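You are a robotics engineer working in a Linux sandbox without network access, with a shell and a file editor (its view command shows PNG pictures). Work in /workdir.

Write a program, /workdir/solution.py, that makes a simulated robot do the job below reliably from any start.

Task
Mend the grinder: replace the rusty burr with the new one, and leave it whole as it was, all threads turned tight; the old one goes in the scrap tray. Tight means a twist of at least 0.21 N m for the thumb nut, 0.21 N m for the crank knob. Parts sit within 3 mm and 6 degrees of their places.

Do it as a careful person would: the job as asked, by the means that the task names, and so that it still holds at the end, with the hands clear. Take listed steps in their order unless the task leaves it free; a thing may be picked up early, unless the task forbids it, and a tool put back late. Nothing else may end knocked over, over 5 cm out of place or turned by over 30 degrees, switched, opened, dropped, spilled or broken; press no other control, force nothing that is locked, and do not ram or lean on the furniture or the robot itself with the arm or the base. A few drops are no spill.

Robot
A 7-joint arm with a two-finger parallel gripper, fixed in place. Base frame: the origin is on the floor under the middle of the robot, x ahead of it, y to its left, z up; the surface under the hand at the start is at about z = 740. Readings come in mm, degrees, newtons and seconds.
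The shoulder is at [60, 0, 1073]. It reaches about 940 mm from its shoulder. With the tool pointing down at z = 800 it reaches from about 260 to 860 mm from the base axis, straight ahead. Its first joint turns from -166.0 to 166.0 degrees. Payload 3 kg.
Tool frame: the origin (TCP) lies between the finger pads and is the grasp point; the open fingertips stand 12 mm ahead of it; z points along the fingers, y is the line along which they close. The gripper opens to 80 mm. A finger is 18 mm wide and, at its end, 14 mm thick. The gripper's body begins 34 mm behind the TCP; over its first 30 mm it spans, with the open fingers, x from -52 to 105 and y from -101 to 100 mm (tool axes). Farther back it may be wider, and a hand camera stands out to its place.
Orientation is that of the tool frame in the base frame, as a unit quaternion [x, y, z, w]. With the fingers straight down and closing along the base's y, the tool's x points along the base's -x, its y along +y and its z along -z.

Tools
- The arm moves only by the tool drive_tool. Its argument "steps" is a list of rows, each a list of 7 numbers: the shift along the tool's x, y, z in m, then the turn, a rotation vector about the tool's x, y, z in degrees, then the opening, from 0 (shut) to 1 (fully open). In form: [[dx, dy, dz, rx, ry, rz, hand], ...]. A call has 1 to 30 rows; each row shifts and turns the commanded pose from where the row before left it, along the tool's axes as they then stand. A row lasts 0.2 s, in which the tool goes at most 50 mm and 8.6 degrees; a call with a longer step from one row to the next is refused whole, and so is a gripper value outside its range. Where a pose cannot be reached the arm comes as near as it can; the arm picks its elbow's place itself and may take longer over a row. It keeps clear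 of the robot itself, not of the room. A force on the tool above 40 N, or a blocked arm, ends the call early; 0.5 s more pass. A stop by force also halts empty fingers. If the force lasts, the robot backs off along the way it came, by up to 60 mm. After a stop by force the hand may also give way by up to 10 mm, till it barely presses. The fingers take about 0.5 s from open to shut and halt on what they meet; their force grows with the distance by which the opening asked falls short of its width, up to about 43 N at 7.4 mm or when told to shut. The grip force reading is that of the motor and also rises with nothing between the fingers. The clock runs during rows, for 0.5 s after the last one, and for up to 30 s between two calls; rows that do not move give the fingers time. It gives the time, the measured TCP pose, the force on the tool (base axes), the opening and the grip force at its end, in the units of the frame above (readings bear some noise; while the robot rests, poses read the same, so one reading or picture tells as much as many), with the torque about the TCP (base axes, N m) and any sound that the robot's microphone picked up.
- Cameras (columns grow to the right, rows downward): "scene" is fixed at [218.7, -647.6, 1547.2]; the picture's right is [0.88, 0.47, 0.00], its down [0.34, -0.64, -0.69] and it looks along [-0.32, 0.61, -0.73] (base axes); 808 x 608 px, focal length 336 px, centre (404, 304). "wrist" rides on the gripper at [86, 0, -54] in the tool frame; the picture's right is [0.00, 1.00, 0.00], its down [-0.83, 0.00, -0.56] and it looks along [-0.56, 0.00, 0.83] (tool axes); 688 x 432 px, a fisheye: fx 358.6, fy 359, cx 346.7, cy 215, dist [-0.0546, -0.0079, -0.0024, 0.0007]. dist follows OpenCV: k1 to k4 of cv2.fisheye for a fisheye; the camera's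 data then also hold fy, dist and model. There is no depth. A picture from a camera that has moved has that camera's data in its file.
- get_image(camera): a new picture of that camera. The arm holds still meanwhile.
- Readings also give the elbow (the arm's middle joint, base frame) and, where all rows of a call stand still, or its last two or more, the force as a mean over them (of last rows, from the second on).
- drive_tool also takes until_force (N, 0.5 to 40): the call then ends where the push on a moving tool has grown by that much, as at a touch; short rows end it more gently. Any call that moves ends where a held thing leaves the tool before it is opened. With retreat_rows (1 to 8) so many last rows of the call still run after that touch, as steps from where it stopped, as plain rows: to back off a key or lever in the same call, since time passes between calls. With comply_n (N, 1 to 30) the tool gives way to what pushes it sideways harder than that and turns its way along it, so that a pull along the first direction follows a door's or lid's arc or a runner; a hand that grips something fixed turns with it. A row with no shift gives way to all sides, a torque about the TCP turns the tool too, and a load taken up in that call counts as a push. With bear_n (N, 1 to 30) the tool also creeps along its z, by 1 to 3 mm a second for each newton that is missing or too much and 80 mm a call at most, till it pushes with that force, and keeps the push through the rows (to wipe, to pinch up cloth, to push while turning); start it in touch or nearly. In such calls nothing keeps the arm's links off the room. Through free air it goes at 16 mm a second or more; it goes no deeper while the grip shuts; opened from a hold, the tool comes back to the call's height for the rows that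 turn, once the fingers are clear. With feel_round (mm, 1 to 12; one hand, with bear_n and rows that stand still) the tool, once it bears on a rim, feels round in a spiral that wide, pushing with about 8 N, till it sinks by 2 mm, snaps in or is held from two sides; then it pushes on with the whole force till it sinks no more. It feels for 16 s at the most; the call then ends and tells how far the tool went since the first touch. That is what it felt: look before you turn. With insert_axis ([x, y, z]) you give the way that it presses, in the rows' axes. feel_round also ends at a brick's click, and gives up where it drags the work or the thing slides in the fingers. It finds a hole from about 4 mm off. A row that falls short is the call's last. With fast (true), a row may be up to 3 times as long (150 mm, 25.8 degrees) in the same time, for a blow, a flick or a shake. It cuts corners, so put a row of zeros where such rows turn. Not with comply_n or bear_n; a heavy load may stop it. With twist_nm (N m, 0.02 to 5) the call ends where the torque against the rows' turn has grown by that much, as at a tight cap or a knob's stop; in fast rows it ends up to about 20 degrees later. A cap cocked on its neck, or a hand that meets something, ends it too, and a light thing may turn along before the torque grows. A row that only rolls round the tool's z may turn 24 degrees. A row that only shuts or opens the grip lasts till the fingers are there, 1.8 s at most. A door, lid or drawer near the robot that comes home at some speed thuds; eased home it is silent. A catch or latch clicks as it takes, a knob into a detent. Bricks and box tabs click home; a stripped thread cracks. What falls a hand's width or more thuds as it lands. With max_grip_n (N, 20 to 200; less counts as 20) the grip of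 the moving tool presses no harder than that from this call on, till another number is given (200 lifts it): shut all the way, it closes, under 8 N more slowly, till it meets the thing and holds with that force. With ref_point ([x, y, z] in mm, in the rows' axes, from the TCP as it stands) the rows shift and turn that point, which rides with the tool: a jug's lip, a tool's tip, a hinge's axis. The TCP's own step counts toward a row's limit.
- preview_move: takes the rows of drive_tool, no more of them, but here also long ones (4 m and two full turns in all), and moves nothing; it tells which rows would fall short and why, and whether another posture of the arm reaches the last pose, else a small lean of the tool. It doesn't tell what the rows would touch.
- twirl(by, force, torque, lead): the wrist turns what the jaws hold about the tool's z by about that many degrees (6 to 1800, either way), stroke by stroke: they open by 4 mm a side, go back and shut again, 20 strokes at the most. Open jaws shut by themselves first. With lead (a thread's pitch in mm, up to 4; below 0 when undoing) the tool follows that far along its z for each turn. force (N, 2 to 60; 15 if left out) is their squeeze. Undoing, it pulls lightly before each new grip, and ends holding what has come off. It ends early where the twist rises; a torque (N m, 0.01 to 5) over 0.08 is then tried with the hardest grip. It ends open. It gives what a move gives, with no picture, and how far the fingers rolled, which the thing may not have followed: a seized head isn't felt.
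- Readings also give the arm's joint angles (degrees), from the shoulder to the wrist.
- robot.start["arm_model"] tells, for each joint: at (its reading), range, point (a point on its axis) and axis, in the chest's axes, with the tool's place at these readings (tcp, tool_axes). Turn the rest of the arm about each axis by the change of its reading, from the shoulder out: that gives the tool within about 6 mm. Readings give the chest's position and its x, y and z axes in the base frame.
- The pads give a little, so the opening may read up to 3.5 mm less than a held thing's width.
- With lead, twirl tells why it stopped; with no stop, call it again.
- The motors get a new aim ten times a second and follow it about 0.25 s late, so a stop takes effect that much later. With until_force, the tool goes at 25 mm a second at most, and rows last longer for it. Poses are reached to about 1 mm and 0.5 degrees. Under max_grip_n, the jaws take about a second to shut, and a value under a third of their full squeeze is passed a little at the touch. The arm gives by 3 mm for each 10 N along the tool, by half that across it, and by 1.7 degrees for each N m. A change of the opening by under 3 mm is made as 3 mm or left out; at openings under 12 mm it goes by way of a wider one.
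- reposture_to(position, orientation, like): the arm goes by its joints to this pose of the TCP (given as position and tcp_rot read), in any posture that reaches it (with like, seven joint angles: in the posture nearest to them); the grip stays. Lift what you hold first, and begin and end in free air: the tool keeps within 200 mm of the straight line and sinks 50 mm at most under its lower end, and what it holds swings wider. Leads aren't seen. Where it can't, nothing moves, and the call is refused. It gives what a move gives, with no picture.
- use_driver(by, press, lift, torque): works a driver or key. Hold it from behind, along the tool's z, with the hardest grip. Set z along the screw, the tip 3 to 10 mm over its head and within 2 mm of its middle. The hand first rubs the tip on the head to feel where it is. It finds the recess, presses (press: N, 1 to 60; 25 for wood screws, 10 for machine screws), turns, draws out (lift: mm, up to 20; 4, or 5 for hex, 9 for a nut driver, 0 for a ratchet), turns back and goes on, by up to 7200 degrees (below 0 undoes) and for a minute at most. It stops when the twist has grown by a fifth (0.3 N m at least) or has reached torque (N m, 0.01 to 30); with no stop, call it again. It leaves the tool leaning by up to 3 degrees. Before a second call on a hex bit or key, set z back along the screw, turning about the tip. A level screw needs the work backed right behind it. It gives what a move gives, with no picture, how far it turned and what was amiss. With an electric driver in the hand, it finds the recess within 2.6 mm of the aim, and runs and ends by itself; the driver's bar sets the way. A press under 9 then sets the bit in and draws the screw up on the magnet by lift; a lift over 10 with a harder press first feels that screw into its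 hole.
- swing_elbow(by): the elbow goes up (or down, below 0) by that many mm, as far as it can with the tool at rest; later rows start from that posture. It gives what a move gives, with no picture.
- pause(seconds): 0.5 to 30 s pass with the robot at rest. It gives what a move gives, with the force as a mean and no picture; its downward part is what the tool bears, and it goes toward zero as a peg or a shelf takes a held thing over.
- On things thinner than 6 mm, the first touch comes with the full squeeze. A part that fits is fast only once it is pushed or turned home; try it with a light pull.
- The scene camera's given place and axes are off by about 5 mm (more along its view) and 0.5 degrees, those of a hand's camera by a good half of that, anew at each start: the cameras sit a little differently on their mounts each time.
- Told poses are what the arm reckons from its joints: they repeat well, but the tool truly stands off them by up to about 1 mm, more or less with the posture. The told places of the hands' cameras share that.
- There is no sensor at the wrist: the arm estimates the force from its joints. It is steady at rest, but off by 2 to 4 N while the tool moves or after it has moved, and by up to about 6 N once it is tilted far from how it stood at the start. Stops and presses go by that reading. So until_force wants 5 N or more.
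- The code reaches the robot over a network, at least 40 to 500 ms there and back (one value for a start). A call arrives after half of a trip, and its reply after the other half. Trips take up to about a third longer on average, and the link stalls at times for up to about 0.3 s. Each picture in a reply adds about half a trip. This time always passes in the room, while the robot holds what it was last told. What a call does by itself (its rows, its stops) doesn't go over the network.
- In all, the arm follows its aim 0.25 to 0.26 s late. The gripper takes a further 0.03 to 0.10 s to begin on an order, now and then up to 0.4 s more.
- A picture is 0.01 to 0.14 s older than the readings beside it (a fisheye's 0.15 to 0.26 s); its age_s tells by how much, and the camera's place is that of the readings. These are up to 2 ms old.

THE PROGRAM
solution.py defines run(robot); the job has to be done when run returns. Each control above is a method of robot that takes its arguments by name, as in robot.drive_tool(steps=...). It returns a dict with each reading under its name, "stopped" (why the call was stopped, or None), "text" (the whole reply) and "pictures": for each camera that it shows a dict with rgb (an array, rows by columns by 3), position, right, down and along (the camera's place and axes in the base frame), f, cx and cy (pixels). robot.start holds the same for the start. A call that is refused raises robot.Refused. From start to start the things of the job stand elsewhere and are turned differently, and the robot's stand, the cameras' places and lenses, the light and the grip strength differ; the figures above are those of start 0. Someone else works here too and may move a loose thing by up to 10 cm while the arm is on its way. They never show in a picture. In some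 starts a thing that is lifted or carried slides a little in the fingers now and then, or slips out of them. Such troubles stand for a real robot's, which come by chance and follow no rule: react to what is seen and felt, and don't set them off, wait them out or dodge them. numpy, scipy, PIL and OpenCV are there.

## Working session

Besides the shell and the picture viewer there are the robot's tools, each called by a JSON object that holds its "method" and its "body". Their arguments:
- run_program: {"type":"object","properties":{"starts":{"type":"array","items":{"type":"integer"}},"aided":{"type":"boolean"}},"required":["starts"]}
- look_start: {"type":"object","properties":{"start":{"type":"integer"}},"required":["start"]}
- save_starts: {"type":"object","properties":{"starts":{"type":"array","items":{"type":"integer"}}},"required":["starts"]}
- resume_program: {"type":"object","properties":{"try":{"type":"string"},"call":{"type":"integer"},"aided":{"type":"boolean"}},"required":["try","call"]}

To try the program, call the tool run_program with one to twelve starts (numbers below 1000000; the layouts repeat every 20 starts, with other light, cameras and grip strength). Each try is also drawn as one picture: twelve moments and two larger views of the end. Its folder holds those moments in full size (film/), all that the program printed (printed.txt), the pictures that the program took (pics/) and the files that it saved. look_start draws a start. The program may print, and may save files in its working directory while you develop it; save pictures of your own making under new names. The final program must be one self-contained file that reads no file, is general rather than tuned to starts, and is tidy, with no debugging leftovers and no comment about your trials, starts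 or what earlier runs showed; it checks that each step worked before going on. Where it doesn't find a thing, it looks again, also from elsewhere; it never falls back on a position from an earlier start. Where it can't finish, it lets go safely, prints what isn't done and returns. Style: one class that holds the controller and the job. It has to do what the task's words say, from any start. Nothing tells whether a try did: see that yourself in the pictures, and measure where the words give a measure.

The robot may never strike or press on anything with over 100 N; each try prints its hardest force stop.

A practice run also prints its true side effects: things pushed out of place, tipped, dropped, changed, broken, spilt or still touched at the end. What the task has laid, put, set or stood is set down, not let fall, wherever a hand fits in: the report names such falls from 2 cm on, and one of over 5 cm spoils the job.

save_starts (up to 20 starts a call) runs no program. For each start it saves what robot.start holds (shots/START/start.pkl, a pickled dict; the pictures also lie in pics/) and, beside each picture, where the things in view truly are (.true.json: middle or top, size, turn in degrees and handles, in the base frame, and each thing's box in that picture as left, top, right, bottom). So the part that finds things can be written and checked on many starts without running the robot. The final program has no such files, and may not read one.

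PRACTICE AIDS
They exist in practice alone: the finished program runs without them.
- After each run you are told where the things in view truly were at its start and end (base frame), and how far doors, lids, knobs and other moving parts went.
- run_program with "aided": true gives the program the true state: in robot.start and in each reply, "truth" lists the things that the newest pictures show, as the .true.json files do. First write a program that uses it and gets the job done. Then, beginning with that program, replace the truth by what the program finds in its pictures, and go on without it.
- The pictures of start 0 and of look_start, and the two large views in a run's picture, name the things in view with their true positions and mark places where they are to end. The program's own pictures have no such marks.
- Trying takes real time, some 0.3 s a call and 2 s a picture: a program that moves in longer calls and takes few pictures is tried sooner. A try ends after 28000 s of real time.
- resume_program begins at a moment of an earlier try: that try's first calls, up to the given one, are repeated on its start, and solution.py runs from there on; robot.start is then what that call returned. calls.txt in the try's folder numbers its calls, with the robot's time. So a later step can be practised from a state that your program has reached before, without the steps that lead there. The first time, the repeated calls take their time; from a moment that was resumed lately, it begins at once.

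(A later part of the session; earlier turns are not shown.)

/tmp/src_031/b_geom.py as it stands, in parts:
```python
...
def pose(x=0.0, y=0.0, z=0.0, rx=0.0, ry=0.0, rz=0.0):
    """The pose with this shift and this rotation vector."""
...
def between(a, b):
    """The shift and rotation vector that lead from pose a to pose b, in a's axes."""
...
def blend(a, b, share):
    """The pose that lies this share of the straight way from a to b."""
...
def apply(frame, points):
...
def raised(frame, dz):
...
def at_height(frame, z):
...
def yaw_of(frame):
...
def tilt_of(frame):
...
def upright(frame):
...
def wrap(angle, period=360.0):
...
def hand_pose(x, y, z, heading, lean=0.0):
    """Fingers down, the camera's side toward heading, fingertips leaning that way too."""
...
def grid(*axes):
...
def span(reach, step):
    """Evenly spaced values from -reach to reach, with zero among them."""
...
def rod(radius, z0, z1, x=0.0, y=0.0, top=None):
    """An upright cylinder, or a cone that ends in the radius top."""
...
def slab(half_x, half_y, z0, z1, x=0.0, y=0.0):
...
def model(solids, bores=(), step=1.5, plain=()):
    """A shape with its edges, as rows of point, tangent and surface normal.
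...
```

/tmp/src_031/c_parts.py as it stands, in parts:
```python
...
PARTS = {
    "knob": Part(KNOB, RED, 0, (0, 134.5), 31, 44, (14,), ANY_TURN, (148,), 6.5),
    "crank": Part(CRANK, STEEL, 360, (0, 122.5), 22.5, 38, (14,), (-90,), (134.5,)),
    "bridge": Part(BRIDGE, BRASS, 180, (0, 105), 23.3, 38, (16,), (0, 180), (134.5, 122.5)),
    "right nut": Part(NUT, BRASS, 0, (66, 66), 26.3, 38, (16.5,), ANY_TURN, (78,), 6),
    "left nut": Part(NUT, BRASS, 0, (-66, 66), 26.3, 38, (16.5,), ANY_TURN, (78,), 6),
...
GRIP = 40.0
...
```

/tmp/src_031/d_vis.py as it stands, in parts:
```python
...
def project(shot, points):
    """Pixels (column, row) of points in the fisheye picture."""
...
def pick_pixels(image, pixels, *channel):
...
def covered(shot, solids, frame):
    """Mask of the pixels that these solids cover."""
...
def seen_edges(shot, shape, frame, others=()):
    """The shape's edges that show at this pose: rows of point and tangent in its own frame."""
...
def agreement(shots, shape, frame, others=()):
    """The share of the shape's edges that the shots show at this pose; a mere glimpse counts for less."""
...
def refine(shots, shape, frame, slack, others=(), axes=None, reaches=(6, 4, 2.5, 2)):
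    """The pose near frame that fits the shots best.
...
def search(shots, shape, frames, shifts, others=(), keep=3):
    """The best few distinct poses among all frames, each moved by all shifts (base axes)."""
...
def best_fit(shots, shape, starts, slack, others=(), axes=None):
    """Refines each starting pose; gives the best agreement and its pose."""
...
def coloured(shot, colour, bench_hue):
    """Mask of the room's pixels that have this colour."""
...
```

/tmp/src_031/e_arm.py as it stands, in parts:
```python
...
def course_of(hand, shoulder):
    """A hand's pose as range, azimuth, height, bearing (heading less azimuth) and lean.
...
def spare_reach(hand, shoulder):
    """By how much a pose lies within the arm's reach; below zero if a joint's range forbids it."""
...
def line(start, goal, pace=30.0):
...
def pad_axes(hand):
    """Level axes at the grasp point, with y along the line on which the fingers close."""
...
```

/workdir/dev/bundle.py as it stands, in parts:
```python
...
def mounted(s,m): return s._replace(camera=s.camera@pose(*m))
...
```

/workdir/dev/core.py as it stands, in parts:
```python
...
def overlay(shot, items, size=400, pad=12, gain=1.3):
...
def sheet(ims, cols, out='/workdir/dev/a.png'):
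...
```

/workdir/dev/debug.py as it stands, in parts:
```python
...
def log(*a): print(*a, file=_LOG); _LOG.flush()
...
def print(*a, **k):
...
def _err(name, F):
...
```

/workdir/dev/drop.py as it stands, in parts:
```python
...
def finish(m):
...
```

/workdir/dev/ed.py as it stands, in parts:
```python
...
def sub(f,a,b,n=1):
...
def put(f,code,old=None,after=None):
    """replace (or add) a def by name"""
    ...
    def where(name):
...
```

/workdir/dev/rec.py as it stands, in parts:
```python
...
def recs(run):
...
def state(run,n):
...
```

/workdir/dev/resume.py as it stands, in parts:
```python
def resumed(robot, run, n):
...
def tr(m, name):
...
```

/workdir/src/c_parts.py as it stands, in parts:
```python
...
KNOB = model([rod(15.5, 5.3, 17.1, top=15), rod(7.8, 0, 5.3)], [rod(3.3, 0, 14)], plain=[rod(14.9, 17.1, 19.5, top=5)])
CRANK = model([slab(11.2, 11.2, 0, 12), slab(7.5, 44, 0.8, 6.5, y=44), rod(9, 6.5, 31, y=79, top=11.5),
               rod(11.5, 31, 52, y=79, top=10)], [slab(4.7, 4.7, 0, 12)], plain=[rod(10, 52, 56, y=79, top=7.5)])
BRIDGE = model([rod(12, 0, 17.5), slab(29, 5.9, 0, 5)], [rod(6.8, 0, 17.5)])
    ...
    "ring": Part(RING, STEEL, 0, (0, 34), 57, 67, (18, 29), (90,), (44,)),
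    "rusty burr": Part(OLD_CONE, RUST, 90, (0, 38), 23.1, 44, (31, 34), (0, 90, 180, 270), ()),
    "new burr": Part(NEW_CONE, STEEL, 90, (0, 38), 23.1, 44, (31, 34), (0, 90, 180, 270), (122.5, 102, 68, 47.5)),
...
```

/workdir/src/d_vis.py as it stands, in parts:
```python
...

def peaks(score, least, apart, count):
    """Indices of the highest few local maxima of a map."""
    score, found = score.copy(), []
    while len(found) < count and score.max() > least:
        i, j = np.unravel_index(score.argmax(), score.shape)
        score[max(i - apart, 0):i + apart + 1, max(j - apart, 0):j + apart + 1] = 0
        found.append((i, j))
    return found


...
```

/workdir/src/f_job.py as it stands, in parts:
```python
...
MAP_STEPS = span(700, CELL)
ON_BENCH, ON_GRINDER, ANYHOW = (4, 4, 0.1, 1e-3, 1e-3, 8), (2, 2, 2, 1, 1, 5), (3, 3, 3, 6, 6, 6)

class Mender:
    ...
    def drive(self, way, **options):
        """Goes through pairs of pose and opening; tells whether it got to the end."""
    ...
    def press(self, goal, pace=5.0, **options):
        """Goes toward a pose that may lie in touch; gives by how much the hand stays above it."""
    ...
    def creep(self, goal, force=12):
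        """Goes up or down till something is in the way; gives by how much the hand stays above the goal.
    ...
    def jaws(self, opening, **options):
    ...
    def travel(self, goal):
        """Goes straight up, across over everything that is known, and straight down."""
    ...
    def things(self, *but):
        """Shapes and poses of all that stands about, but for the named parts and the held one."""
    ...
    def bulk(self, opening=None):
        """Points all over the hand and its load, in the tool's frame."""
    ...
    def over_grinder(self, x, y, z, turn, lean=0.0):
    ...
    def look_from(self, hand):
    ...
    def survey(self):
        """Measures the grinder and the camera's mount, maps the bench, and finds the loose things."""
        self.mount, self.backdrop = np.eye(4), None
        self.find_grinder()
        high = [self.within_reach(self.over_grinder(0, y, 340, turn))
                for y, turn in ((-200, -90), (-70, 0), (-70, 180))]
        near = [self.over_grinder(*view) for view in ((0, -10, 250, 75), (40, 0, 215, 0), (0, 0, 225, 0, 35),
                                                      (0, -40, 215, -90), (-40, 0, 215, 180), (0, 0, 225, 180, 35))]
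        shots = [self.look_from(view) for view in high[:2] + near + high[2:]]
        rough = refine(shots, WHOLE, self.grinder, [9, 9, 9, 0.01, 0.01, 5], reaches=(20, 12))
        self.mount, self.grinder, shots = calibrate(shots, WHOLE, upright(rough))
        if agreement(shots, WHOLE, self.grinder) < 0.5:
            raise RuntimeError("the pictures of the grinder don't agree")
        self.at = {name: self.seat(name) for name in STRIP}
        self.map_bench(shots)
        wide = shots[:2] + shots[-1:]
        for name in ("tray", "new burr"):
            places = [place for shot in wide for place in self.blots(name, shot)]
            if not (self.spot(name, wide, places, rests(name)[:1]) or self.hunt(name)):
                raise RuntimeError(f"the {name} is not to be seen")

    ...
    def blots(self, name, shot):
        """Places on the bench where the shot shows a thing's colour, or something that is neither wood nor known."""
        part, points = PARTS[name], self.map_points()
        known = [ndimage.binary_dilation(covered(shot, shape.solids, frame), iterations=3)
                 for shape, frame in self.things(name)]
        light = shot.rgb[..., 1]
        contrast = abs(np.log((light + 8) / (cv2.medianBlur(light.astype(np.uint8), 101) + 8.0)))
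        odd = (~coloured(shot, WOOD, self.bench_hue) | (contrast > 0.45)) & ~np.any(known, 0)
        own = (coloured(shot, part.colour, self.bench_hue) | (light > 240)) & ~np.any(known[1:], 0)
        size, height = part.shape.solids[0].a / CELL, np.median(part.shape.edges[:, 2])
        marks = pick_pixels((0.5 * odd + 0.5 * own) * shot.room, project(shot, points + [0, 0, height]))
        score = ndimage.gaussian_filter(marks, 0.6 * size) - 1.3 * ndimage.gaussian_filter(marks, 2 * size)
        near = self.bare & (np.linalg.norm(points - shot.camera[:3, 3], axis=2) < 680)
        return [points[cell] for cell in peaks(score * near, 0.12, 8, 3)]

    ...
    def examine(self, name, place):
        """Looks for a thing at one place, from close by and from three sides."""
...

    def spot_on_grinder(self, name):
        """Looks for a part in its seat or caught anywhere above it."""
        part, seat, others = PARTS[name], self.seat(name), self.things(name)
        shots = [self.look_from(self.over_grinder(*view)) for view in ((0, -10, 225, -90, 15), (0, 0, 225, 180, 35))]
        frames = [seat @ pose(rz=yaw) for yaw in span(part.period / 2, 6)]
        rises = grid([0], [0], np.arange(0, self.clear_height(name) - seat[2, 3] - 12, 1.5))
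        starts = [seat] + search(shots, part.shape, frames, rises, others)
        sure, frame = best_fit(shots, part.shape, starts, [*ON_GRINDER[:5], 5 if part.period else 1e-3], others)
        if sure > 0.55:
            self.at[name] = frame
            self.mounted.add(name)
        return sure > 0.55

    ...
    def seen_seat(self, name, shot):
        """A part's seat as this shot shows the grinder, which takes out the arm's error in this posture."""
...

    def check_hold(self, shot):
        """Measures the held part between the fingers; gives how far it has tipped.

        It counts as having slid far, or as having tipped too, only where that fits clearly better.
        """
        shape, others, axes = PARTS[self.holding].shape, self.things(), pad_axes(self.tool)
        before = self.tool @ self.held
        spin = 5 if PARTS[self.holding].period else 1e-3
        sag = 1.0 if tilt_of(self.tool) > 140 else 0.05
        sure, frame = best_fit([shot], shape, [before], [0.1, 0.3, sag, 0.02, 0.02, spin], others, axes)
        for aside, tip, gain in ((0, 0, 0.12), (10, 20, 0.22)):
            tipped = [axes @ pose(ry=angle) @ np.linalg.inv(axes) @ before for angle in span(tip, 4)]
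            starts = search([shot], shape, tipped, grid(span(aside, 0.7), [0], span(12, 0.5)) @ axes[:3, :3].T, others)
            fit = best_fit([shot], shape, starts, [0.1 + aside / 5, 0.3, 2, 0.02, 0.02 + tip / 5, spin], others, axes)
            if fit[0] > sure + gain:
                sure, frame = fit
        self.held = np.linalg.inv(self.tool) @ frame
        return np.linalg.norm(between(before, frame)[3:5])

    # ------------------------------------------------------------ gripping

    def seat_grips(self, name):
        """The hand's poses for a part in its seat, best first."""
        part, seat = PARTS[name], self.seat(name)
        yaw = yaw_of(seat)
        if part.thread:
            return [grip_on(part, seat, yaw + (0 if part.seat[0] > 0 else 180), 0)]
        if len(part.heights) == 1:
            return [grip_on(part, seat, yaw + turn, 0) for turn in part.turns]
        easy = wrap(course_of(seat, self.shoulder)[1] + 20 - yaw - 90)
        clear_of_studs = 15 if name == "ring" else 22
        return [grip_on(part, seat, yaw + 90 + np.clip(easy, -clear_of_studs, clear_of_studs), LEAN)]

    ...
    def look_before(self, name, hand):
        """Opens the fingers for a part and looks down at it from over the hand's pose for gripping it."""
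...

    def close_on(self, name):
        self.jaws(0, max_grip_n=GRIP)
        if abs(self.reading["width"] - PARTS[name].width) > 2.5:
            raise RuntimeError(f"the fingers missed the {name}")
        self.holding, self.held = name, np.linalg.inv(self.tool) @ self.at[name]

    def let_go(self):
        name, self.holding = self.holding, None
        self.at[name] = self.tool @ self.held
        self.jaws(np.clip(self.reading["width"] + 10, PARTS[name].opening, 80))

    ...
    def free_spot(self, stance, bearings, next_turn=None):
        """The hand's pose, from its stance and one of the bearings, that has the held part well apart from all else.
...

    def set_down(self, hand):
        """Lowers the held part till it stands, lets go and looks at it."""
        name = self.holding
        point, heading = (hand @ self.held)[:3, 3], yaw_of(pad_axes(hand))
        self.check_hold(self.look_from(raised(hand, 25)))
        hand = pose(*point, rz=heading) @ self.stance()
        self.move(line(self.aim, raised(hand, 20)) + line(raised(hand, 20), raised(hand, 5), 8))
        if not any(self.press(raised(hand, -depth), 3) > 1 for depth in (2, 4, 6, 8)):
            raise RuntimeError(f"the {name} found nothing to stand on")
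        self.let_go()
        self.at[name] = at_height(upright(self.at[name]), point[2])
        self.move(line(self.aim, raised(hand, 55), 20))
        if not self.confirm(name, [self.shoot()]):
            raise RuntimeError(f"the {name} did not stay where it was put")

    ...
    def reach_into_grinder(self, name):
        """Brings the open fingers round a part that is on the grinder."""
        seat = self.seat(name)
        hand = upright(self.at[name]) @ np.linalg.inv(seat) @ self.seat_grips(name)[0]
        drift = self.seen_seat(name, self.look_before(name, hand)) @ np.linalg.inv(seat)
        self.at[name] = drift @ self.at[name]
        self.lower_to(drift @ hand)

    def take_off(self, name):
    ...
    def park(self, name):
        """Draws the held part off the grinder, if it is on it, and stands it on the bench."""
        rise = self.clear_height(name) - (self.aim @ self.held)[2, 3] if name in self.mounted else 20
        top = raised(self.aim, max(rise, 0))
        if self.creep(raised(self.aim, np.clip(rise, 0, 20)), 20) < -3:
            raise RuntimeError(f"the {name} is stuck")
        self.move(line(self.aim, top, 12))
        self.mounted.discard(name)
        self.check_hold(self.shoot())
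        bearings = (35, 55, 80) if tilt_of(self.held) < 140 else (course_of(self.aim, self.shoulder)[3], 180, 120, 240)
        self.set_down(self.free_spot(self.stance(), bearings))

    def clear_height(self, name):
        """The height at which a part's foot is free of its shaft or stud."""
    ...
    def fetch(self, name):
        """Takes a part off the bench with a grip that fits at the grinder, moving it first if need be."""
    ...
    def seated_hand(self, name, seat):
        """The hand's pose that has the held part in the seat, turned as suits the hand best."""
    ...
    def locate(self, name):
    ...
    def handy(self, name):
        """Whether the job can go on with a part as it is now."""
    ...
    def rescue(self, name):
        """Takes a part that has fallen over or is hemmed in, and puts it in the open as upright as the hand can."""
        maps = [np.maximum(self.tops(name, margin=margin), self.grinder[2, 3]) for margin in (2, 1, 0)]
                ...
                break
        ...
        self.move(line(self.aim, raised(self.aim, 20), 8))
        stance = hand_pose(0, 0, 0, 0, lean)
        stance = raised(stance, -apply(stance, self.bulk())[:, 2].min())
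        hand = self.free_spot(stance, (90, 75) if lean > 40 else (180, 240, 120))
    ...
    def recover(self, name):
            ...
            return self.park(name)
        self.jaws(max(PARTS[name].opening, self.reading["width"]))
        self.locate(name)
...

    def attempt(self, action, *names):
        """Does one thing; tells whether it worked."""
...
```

```bash
cd /workdir; grep -E '^(63[3-9]) ' runs/031_start50/joints.txt; grep -A8 'take_off crank' runs/031_start56/log.txt | cut -c1-120; grep -A4 'put_on crank' runs/031_start56/log.txt | cut -c1-120;  grep -h -B3 'not where it' runs/031_start46/log.txt runs/029_start29/log.txt | head -9 | cut -c1-120; cat > /tmp/v.py <<'E'
exec(open('dev/rec.py').read())
import re
ims=[]
def nn(run,pat):
    a,b=run.split('.'); return [int(x) for x in re.findall(r'#(\d+) '+pat,open(f'runs/{int(a):03d}_start{b}/log.txt').read())]
c=nn('31.56','confirm crank')
for run,n,name in (('31.56',c[1],'crank'),('31.56',c[2],'crank'),('31.56',686,'crank'),('31.56',705,'crank'),('31.56',720,'crank'),('31.46',nn('31.46','confirm knob False')[0],'knob'),('29.29',nn('29.29','confirm crank False')[0],'crank'),('31.56',689,'crank')):
    m,s=state(run,n); F=m.tool@m.held if m.holding else m.at[name]
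    ims.append(overlay(s,[(PARTS[name].shape,F,m.things(name))],420,pad=25,gain=2))
sheet(ims,4)
E
python3 /tmp/v.py
```

```text
633 drive_tool [ 34.  21.   6. 119.  -3.  40.  61.] [ 215.  114. 1337.] [515. 374. 888.] [1.0, 1.0, 1.9] 29.4
634 drive_tool [ 34.  21.   6. 119.  -4.  40.  60.] [ 215.  113. 1337.] [515. 374. 888.] [1.1, 0.1, 1.7] 44.4
635 drive_tool [ 33.  16.   6. 118.  -2.  46.  60.] [ 193.   98. 1355.] [515. 374. 943.] [-0.6, 0.5, 0.6] 44.4
637 drive_tool [ 45.  22.  26. 121. -14.  40.   9.] [ 167.  156. 1339.] [256. 542. 890.] [0.2, 0.4, 2.6] 44.4
638 drive_tool [ 45.  22.  26. 121. -14.  40.   9.] [ 167.  156. 1339.] [256. 542. 890.] [0.2, 0.3, 2.6] 44.4
639 drive_tool [  8. -14.   0. 155.   0.  40. -37.] [  62.   -0. 1400.] [454.  56. 949.] [0.8, 0.9, 1.0] 44.4
== persist take_off crank #46 t=157 cpu=30
  #51 press 0.5 [0.52 0.19] [1.4, 0.7, 3.3] 
  #53 closed 22.3 40.6 [687.  49. 878. 176.  -0.] [41. 37.  9. 94. -7. 49.  8.]
  #54 press 0.5 [ 0.14 -0.26] [3.0, -1.0, 0.5] foot 142.6
  #56 hold [-0.   0.  -0.2  0. ] 0.50 w 22.3 
  #58 hold [-0.   0.4 -0.1  0. ] 0.49 w 22.3 
  #60 press 2.3 [0.27 0.5 ] [3.8, 1.0, 4.5] foot 0.3
  #63 confirm crank True [0.67 0.67] [ 140. -139.    0.] 
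== persist take_off bridge #63 t=188 cpu=31
== persist put_on crank #676 t=1735 cpu=92
  #678 confirm crank True [0.64 0.64] [ 140. -140.    0.] 
  #680 press -0.5 [0.29 0.18] [2.8, -0.4, 3.7] 
  #682 confirm crank True [0.62 0.47] [ 140. -140.    0.] 
  #684 closed 22.3 41.7 [555.  35. 754. 177.  -0.] [ 32.  35.   3. 124.  -4.  22.   6.]
  #507 confirm knob True [0.74 0.74] [  19. -160.   -0.] 
  #509 press 0.5 [0.31 0.09] [-0.6, 2.6, -0.7] 
  #511 confirm knob False [0.57 0.36] [  19. -160.   -0.] 
!! Trouble: the knob is not where it was.
--
== persist put_on crank #438 t=1112 cpu=49
  #441 confirm crank True [0.64 0.64] [   0. -160.    0.] 
  #444 confirm crank False [0.58 0.41] [   0. -160.    0.] 
!! Trouble: the crank is not where it was.
```

View /workdir/dev/a.png

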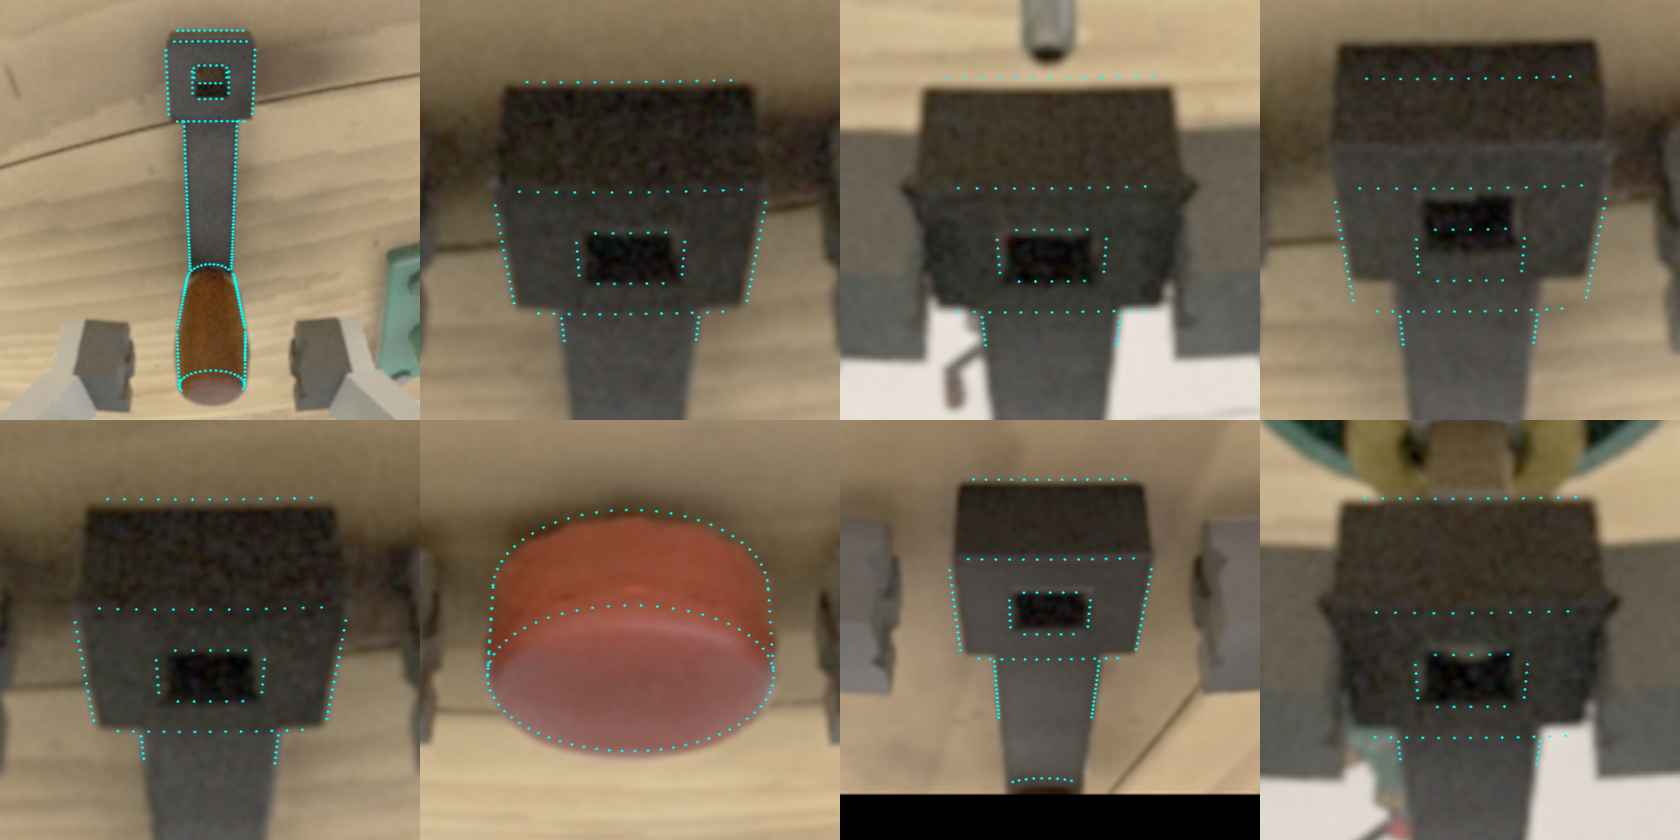

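```bash
cd /workdir; cat > dev/g26.py <<'E'
exec(open('dev/rec.py').read())
import re
def pairs(name,limit=12):
    out=[]
    for f in sorted(glob.glob('runs/0[23][19]_*/log.txt'))[::-1]:
        if f[5:8] not in('029','031'): continue
        run=f[5:8]+'.'+f.split('start')[1].split('/')[0]; L=open(f).read()
        m=re.search(r'put_on %s .*\n  #(\d+) confirm %s True.*\n(?:.*press.*\n)?  #(\d+) confirm'%(name,name),L)
        if not m: continue
        (m1,s1),(m2,s2)=[state(run,int(n)) for n in m.groups()]
        out.append(([s1,s2],m2.at[name]))
    return out[::max(1,len(out)//limit)]
B={'crank':([11.2,0,12,4.7,7.5,0.8,6.5,11.2],lambda p:model([slab(p[0],p[7],p[1],p[2]),slab(p[4],44,p[5],p[6],y=44),rod(9,p[6],31,y=79,top=11.5),rod(11.5,31,52,y=79,top=10)],[slab(p[3],p[3],0,p[2])],plain=[rod(10,52,56,y=79,top=7.5)])),
'knob':([15.5,5.3,17.1,15],lambda p:model([rod(p[0],p[1],p[2],top=p[3]),rod(7.8,0,p[1])],[rod(3.3,0,14)],plain=[rod(p[3]-0.1,p[2],19.5,top=5)])),
'bridge':([12,17.5,29,5.9,5,6.8,0],lambda p:model([rod(p[0],p[6],p[1]),slab(p[2],p[3],p[6],p[4])],[rod(p[5],p[6],p[1])])),
'left nut':([13.65,4.5,14.9,13.8,3.4],lambda p:model([rod(p[0],p[1],p[2],top=p[3]),rod(6.6,0,p[1])],[rod(p[4],0,p[2])]))}
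for name in sys.argv[1:]:
    V=pairs(name); p,mk=B[name]; p=np.array(p,float)
    def score(p):
        M=mk(p); r=[]
        for sh,F in V:
            F=refine(sh,M,F,[4,4,0.3,1e-3,1e-3,8 if PARTS[name].period else 1e-3],reaches=(4,2.5,2)); r.append([agreement([s],M,F) for s in sh])
        return np.array(r)
    r=score(p); b=r.mean(); print(name,len(V),r.mean(0),r.min(0),flush=True)
    for step in (0.5,0.5,0.25,0.25):
        for i in range(len(p)):
            for d in (-step,step):
                q=p.copy(); q[i]+=d; v=score(q).mean()
                if v>b+0.002: b,p=v,q; break
    r=score(p); print(p,r.mean(0),r.min(0),flush=True)
E
(OMP_NUM_THREADS=1 python3 dev/g26.py crank bridge > /tmp/o1 2>&1 &) ; OMP_NUM_THREADS=1 python3 dev/g26.py knob 'left nut'; sleep 100; cat /tmp/o1
```

```text
knob 21 [0.73 0.64] [0.69 0.56]
[15.5  5.3 17.1 15. ] [0.73 0.64] [0.69 0.56]
left nut 21 [0.73 0.77] [0.6  0.71]
[13.4   4.5  14.9  13.8   3.65] [0.76 0.8 ] [0.65 0.73]
crank 21 [0.66 0.56] [0.61 0.45]
[10.95  0.5  11.5   4.2   7.5   0.8   8.   11.2 ] [0.66 0.76] [0.6  0.66]
bridge 21 [0.71 0.76] [0.61 0.06]
[12.   17.   28.5   5.65  4.75  6.8  -0.5 ] [0.75 0.8 ] [0.7  0.05]
```

```bash
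cd /workdir; cat > /tmp/e.py <<'E'
exec(open('dev/ed.py').read())
sub('c_parts','''CRANK = model([slab(11.2, 11.2, 0, 12), slab(7.5, 44, 0.8, 6.5, y=44), rod(9, 6.5, 31, y=79, top=11.5),
               rod(11.5, 31, 52, y=79, top=10)], [slab(4.7, 4.7, 0, 12)],''','''CRANK = model([slab(11, 11.1, 0.5, 11.5), slab(7.5, 44, 0.8, 8, y=44), rod(9, 8, 31, y=79, top=11.5),
               rod(11.5, 31, 52, y=79, top=10)], [slab(4.2, 4.2, 0.5, 11.5)],''')
sub('c_parts','(31, 34)','(32, 34)',2)
put('f_job','''
    def confirm(self, name, shots):
        """Measures a standing part about where it is thought to be; tells whether the last shot shows it there."""
        part, others = PARTS[name], self.things(name)
        slack = [*ON_BENCH[:5], ON_BENCH[5] if part.period else 1e-3]
        frames = [self.at[name] @ pose(rz=turn) for turn in span(20 if part.period else 0, 5)]
        starts = frames[::2] + search(shots[:1], part.shape, frames, grid(span(8, 1), span(8, 1), [0]), others)
        frame = best_fit(shots, part.shape, starts, slack, others)[1]
        there = best_fit(shots[-1:], part.shape, [frame], slack, others)[0] > 0.48
        if there:
            self.at[name] = frame
        return there
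''')
put('f_job','''
    def move(self, poses):
        """Goes through free air and comes to rest.  The aim follows what is read, so errors don't add up."""
        for allowed in (12, 4):
            if not self.drive([(goal, self.opening) for goal in poses + poses[-1:] * 2]):
                raise RuntimeError("the hand was stopped on its way")
            error = np.linalg.norm(between(self.aim, self.tool))
            self.aim = blend(self.aim, self.tool, 1 if error > 4 else 0.3)
            if error <= 4:
                return
            if error > allowed:
                raise RuntimeError("the hand fell short of its goal")
            poses = line(self.aim, poses[-1])
''')
E
python3 /tmp/e.py; grep -n 'self.move(.*=' src/f_job.py; cat > dev/g27.py <<'E'
exec(open('dev/rec.py').read())
import re,collections
res=collections.defaultdict(list)
for f in sorted(glob.glob('runs/031_*/log.txt'))+sorted(glob.glob('runs/029_*/log.txt'))[:6]:
    run=f[5:8]+'.'+f.split('start')[1].split('/')[0]
    for n in re.findall(r'#(\d+) hold',open(f).read()):
        r=[x for x in recs(run)['rec'] if x['n']==int(n)][0]
        if r['holding'] not in('hopper','bridge','new burr'): continue
        m,s=state(run,int(n)); sh=PARTS[m.holding].shape; o=m.things(); B=m.tool@m.held
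        fits=[refine([s],sh,B@pose(rz=a),[0.1,0.3,1 if tilt_of(m.tool)>140 else .05,.02,.02,5],o,pad_axes(m.tool)) for a in (0,-7,7,-14,14,-21,21)]
        A=np.array([agreement([s],sh,F,o) for F in fits]); N=np.array([len(seen_edges(s,sh,F,o))+15 for F in fits]); Y=np.array([between(B,F)[5] for F in fits])
        S=A*N/N[0]; far=abs(Y-Y[0])>2
        if far.any():
            i=np.argmax(np.where(far,A,0)); j=np.argmax(np.where(far,S,0))
            res[m.holding].append((A[i]-A[0],S[j]-S[0]))
            if A[i]>A[0] or S[j]>S[0]: print(run,n,m.holding,'%.2f y%.1f'%(A[0],Y[0]),'mean +%.2f y%.0f'%(A[i]-A[0],Y[i]),'sum +%.2f y%.0f'%(S[j]-S[0],Y[j]),flush=True)
for k in res: print(k,len(res[k]),np.median(res[k],0))
E
python3 dev/g27.py
```

```text
031.40 234 new burr 0.64 y-2.4 mean +0.01 y4 sum +0.03 y4
031.40 249 new burr 0.62 y0.5 mean +0.01 y-4 sum +0.00 y-4
031.40 252 new burr 0.60 y-0.7 mean +0.01 y-5 sum +0.02 y-5
031.45 279 hopper 0.41 y1.2 mean +0.14 y-5 sum +0.13 y-5
031.45 282 hopper 0.60 y0.3 mean +0.12 y-8 sum +0.14 y-8
031.45 296 hopper 0.56 y0.1 mean +0.08 y-8 sum +0.09 y-8
031.45 298 hopper 0.65 y-0.0 mean +0.10 y-8 sum +0.12 y-8
031.45 313 hopper 0.64 y0.2 mean +0.13 y-8 sum +0.12 y-8
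031.45 316 hopper 0.60 y0.2 mean +0.15 y-8 sum +0.14 y-8
031.45 330 hopper 0.50 y0.9 mean +0.11 y-6 sum +0.09 y-6
031.45 332 hopper 0.38 y-0.1 mean +0.03 y-9 sum +0.02 y-9
031.45 347 hopper 0.66 y0.1 mean +0.13 y-8 sum +0.11 y-8
031.45 350 hopper 0.61 y0.2 mean +0.15 y-8 sum +0.13 y-8
031.45 364 hopper 0.54 y1.3 mean +0.11 y-7 sum +0.09 y-7
031.45 366 hopper 0.57 y0.5 mean +0.09 y-8 sum +0.08 y-8
031.45 381 hopper 0.64 y0.5 mean +0.13 y-8 sum +0.12 y-8
031.45 384 hopper 0.58 y0.1 mean +0.13 y-8 sum +0.12 y-8
031.45 408 hopper 0.45 y0.6 mean +0.13 y-6 sum +0.11 y-6
031.45 410 hopper 0.47 y1.6 mean +0.13 y-6 sum +0.12 y-6
031.45 425 hopper 0.64 y0.2 mean +0.13 y-8 sum +0.12 y-8
031.45 428 hopper 0.58 y-0.1 mean +0.15 y-8 sum +0.13 y-8
031.45 442 hopper 0.55 y1.5 mean +0.11 y-6 sum +0.11 y-6
031.45 444 hopper 0.61 y0.2 mean +0.10 y-8 sum +0.09 y-8
031.45 459 hopper 0.66 y0.4 mean +0.11 y-8 sum +0.10 y-8
031.45 462 hopper 0.58 y-0.0 mean +0.13 y-8 sum +0.12 y-8
031.45 484 hopper 0.51 y1.5 mean +0.07 y-6 sum +0.04 y-6
031.45 486 hopper 0.51 y0.5 mean +0.10 y-8 sum +0.07 y-8
031.46 233 new burr 0.65 y-0.8 mean +0.01 y-18 sum +0.02 y18
031.47 252 new burr 0.69 y-0.5 mean +0.00 y-4 sum +-0.01 y2
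031.48 75 bridge 0.68 y1.8 mean +0.12 y6 sum +0.21 y6
031.48 257 new burr 0.69 y-0.6 mean +-0.01 y3 sum +0.02 y3
031.50 246 new burr 0.71 y-0.8 mean +0.00 y1 sum +-0.01 y1
031.52 248 new burr 0.69 y0.2 mean +0.01 y2 sum +0.03 y2
031.58 235 new burr 0.62 y0.3 mean +0.00 y7 sum +0.01 y7
029.21 223 new burr 0.72 y0.4 mean +-0.01 y3 sum +0.01 y3
029.21 226 new burr 0.70 y-0.8 mean +-0.00 y1 sum +0.00 y1
029.24 219 new burr 0.70 y-2.2 mean +0.02 y-12 sum +0.02 y-12
029.24 234 new burr 0.66 y-0.7 mean +0.01 y2 sum +0.01 y2
029.26 227 new burr 0.56 y-2.8 mean +0.01 y-6 sum +0.02 y-6
029.26 245 new burr 0.64 y-0.2 mean +0.02 y2 sum +0.01 y2
029.29 222 new burr 0.66 y0.5 mean +-0.01 y-2 sum +0.00 y-2
029.29 225 new burr 0.67 y-0.1 mean +0.00 y2 sum +-0.01 y2
bridge 68 [-0.19 -0.13]
hopper 90 [-0.11 -0.11]
new burr 41 [-0.01 -0.01]
```

```bash
cd /workdir; cat > /tmp/e.py <<'E'
exec(open('dev/ed.py').read())
put('b_geom','''
def attitudes(period, most, step):
    """Turns about step apart, tilted by most at most, for a thing that looks the same after a spin of period."""
    tilts = [(tilt, way) for tilt in np.arange(0, most + 1, step)
             for way in np.linspace(0, 360, 1 + int(360 * np.sin(np.radians(tilt)) / step), endpoint=False)]
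    return [pose(rz=way) @ pose(rx=tilt) @ pose(rz=spin - way)
            for tilt, way in tilts for spin in span(period / 2, step)]
''',after='span')
put('f_job','''
    def tinted(self, name, shot):
        """Mask of the pixels that have a thing's colour or gleam."""
        return coloured(shot, PARTS[name].colour, self.bench_hue) | (shot.rgb[..., 1] > 240) & shot.room
''',after='map_bench')
sub('f_job','own = (coloured(shot, part.colour, self.bench_hue) | (light > 240)) & ~np.any(known[1:], 0)','own = self.tinted(name, shot) & ~np.any(known[1:], 0)')
put('f_job','''
    def lumps(self, name, shots):
        """Points over the grinder's plate where several shots show a part's colour, small known things aside."""
        axes = span(99, 3), span(66, 3), np.arange(15, 165, 3)
        points = apply(self.grinder, grid(*axes)).reshape(*map(len, axes), 3)
        votes = 0
        for shot in shots:
            known = [covered(shot, [s for s in shape.solids if min(s.a, s.b) < 16], frame)
                     for shape, frame in self.things(name, "hopper")]
            own = self.tinted(name, shot) & ~ndimage.binary_dilation(np.any(known, 0), iterations=2)
            votes = votes + pick_pixels(own, project(shot, points)) / len(shots)
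        return [points[cell] for cell in peaks(ndimage.gaussian_filter(votes ** 2, 1.5), 0.15, 6, 3)]

    def spot_on_grinder(self, name):
        """Looks for a part on the grinder: on its axis, caught askew there, or lying anyhow where its colour shows."""
        part, seat, others = PARTS[name], self.seat(name), self.things(name)
        views = ((0, -10, 250, 75), (0, 0, 225, 180, 35), (0, -10, 225, -90, 15), (0, 0, 225, 0, 35))
        shots = [self.look_from(self.over_grinder(*view)) for view in views]
        middle, nearby = pose(z=np.median(part.shape.edges[:, 2])), grid(*[span(15, 3)] * 3)
        rises = grid([0], [0], np.arange(0, self.clear_height(name) - seat[2, 3] - 10, 1.5))
        trials = [(seat @ middle, 0, 6, rises), (raised(seat, 9) @ middle, 24, 8, nearby)]
        best, found = 0.5, None
        for place, most, step, shifts in trials + [(pose(*lump), 180, 18, nearby) for lump in self.lumps(name, shots)]:
            frames = [place @ turn @ np.linalg.inv(middle) for turn in attitudes(part.period, most, step)]
            starts = search(shots, part.shape, frames, shifts, others, keep=5)
            sure, frame = best_fit(shots, part.shape, [seat] + starts, ANYHOW, others)
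            if sure > best + 0.05:
                best, found = sure, frame
            if best > 0.68:
                break
        if found is not None:
            self.at[name] = found
            self.mounted.discard(name)
            if tilt_of(found) < 30 and np.linalg.norm((found - seat)[:2, 3]) < part.shape.bores[0].a:
                self.mounted.add(name)
        return found is not None
''',old='spot_on_grinder')
put('d_vis','''
def peaks(score, least, apart, count):
    """Indices of the highest few local maxima of a map."""
    score, found = score.copy(), []
    while len(found) < count and score.max() > least:
        found.append(np.unravel_index(score.argmax(), score.shape))
        score[tuple(slice(max(i - apart, 0), i + apart + 1) for i in found[-1])] = 0
    return found
''')
sub('f_job','ON_BENCH, ON_GRINDER, ANYHOW = (4, 4, 0.1, 1e-3, 1e-3, 8), (2, 2, 2, 1, 1, 5), (3, 3, 3, 6, 6, 6)','ON_BENCH, ANYHOW = (4, 4, 0.1, 1e-3, 1e-3, 8), (3, 3, 3, 6, 6, 6)')
put('f_job','''
    def check_hold(self, shot):
        """Measures the held part between the fingers; gives how far it has tipped.

        It counts as having spun, slid far or tipped only where that fits clearly better.
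        """
        part, others, axes = PARTS[self.holding], self.things(), pad_axes(self.tool)
        before = self.tool @ self.held
        spin = 5 if part.period else 1e-3
        slack = [0.1, 0.3, 1.0 if tilt_of(self.tool) > 140 else 0.05, 0.02, 0.02, spin]
        sure, frame = best_fit([shot], part.shape, [before], slack, others, axes)
        spun = [before @ pose(rz=angle) for angle in span(21, 7) if part.period == 180]
        fit = best_fit([shot], part.shape, spun, slack, others, axes)
        if fit[0] > sure + 0.04:
            sure, frame = fit
        for aside, tip, gain in ((0, 0, 0.12), (10, 20, 0.22)):
            tipped = [axes @ pose(ry=angle) @ np.linalg.inv(axes) @ frame for angle in span(tip, 4)]
            slides = grid(span(aside, 0.7), [0], span(12, 0.5)) @ axes[:3, :3].T
            slack = [0.1 + aside / 5, 0.3, 2, 0.02, 0.02 + tip / 5, spin]
            fit = best_fit([shot], part.shape, search([shot], part.shape, tipped, slides, others), slack, others, axes)
            if fit[0] > sure + gain:
                sure, frame = fit
        self.held = np.linalg.inv(self.tool) @ frame
        return np.linalg.norm(between(before, frame)[3:5])
''')
put('f_job','''
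    def grinder_grip(self, name):
        """The hand's pose for a part as it is on the grinder; leaning, it comes from where the shaft leaves it room."""
        part, seat, hand = PARTS[name], self.seat(name), self.seat_grips(name)[0]
        shift = (self.at[name] - seat)[:3] @ [0, 0, part.heights[-1], 1]
        if len(part.heights) > 1:
            turns = range(0, 101, 20)
        else:
            turns = [wrap(yaw_of(self.at[name]) - yaw_of(seat), part.period) if part.period else 0]
        hands = [pose(*shift) @ seat @ pose(rz=turn) @ np.linalg.inv(seat) @ hand for turn in turns]
        return min(hands, key=lambda h: (spare_reach(h, self.shoulder) < 0, max(shift @ pad_axes(h)[:3, 0], 9)))
''',after='seat_grips')
sub('f_job','''        seat = self.seat(name)
        hand = upright(self.at[name]) @ np.linalg.inv(seat) @ self.seat_grips(name)[0]
        drift = self.seen_seat(name, self.look_before(name, hand)) @ np.linalg.inv(seat)
''','''        hand = self.grinder_grip(name)
        drift = self.seen_seat(name, self.look_before(name, hand)) @ np.linalg.inv(self.seat(name))
''')
put('f_job','''
    def close_on(self, name):
        """Grips a part.  If it stands askew, the pads square it up."""
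        self.jaws(0, max_grip_n=GRIP)
        held = np.linalg.inv(self.tool) @ self.at[name]
        axis = held[:3, 2]
        if not -2.5 < self.reading["width"] - PARTS[name].width < 2.5 + 35 * abs(axis[1]):
            raise RuntimeError(f"the fingers missed the {name}")
        self.holding, self.held = name, pose(0, 0, 0, *np.degrees(np.cross(axis, axis * [1, 0, 1]))) @ held
''')
sub('f_job','''        bearings = (35, 55, 80) if tilt_of(self.held) < 140 else (course_of(self.aim, self.shoulder)[3], 180, 120, 240)
        self.set_down(self.free_spot(self.stance(), bearings))
''','''        bearing, lean = course_of(self.aim, self.shoulder)[3:]
        if tilt_of(self.aim @ self.held) < 6:
            self.set_down(self.free_spot(self.stance(), (35, 55, 80) if lean > 40 else (bearing, 180, 120, 240)))
        else:
            self.lay_down(lean)
            self.stand_up(name)
''')
put('f_job','''
    def lay_down(self, lean):
        """Puts the held part on the bench as it hangs in the hand at this lean, and looks how it comes to rest."""
        name, stance = self.holding, hand_pose(0, 0, 0, 0, lean)
        stance = raised(stance, -apply(stance, self.bulk())[:, 2].min())
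        hand = self.free_spot(stance, (90, 75) if lean > 40 else (180, 240, 120))
        self.travel(raised(hand, 20))
        self.creep(hand)
        self.let_go()
        if not self.examine(name, at_height(self.at[name], self.grinder[2, 3])[:3, 3]):
            self.locate(name)
''',after='set_down')
s=open('src/f_job.py').read()
a=s.index('        stance = hand_pose(0, 0, 0, 0, lean)\n        stance = raised(stance'); b=s.index('    def attempt(')
s=s[:a]+'''        self.lay_down(lean)

    def stand_up(self, name):
        for _ in range(5):
            if self.handy(name):
                return
            self.rescue(name)
        raise RuntimeError(f"the {name} does not come to stand")

    def recover(self, name):
        """Gets the hand empty and the part to a known place from which it can be taken."""
        if self.holding:
            self.park(name)
        else:
            self.jaws(max(PARTS[name].opening, self.reading["width"]))
            self.locate(name)
            self.stand_up(name)

'''+s[b:]
open('src/f_job.py','w').write(s)
E
python3 /tmp/e.py; grep -n 'max(PARTS\[name\].opening, self.reading' src/f_job.py; cat > /tmp/x.py <<'E'
def drop(m, name, x, y, z, yaw=0):
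    """development test: lets a part fall onto the grinder, then recovers it"""
    log('#### drop', name, x, y, z, yaw, 'cpu %.0f' % time.process_time())
    try:
        m.fetch(name); seat = m.seat(name)
        hand = m.seated_hand(name, seat); top = raised(hand, m.clear_height(name) - seat[2, 3])
        m.travel(top)
        goal = seat @ pose(x, y, z - PARTS[name].seat[1], rz=yaw) @ np.linalg.inv(seat) @ hand
        m.move(line(m.aim, at_height(goal, m.aim[2, 3]))); m.move(line(m.aim, goal, 12))
        m.let_go(); m.jaws(80); m.robot.pause(seconds=2)
    except Exception: log(traceback.format_exc()[-200:])
    ok = m.attempt(m.recover, name) and m.attempt(m.take_off, name) or m.attempt(m.recover, name) and m.attempt(m.take_off, name)
    log('#### result', name, ok, _err(name, m.at[name]), tr(m, name))
    return ok
def run(robot):
    m = resumed(robot, '031_start53', 240); m.holding = None; m.opening = 0
    try:
        m.recover('hopper'); m.take_off('hopper')
        for a in ((3, 0, 120, 0), (0, -5, 120, 0), (0, 6, 120, 5), (5, 3, 130, 25)):
            assert drop(m, 'hopper', *a)
        m.take_off('ring')
        for a in ((6, 0, 120), (0, 7, 100), (-7, -5, 140)):
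            assert drop(m, 'ring', *a)
    except Exception: log(traceback.format_exc()[-900:])
    finish(m)
E
sed -i 's/self.jaws(max(PARTS\[name\].opening, self.reading\["width"\]))/self.jaws(np.clip(self.reading["width"], PARTS[name].opening, 80))/' src/f_job.py; sed -n '/^def drop/,/^    return ok/p' /tmp/x.py >> dev/drop.py; sh dev/mk.sh "dev/resume.py dev/drop.py /tmp/x.py"
```

```text
776:            self.jaws(max(PARTS[name].opening, self.reading["width"]))
1614 solution.py
```

{"method": "resume_program", "body": {"try": "031_start53", "call": 240, "aided": true}}

```text
start 53: the program ran to its end; ended at 1913 s after 364 calls; force stops 0; side effects: none; picture: runs/032_start53/film.png
truly, at the start (base frame, mm): new burr middle [231.0, 820.0, 755.0], turned 149.0 degrees; ring burr middle [200.0, 678.0, 787.0], turned 0.0 degrees; grinder hopper middle [200.0, 678.0, 822.0], turned 0.0 degrees; bearing bridge middle [200.0, 678.0, 854.0], turned 0.0 degrees; grinder crank middle [200.0, 717.0, 890.0], turned 0.0 degrees; thumb nut middle [134.0, 678.0, 814.0], turned 0.0 degrees; thumb nut middle [266.0, 678.0, 814.0], turned 0.0 degrees; crank knob middle [200.0, 678.0, 884.0], turned 0.0 degrees; rusty burr middle [200.0, 678.0, 793.0], turned 0.0 degrees; scrap tray top [-3.0, 724.0, 744.0], turned -51.0 degrees
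truly, at the end (base frame, mm): new burr middle [231.0, 820.0, 755.0], turned 149.0 degrees; ring burr middle [380.0, 717.0, 753.0], turned 95.0 degrees; grinder hopper middle [440.0, 458.0, 762.0], turned 31.0 degrees; bearing bridge middle [120.0, 538.0, 749.0], turned 5.0 degrees; grinder crank middle [368.0, 568.0, 768.0], turned 151.0 degrees; thumb nut middle [300.0, 438.0, 747.0], turned 45.0 degrees; thumb nut middle [0.0, 538.0, 747.0], turned 48.0 degrees; crank knob middle [219.0, 518.0, 750.0], turned -6.0 degrees; rusty burr middle [200.0, 678.0, 793.0], turned 0.0 degrees; scrap tray top [-3.0, 724.0, 744.0], turned -51.0 degrees; leaflet middle [186.0, 1022.0, 873.0], turned 1.0 degrees; scrap tray middle [-3.0, 724.0, 752.0], turned 39.0 degrees
```

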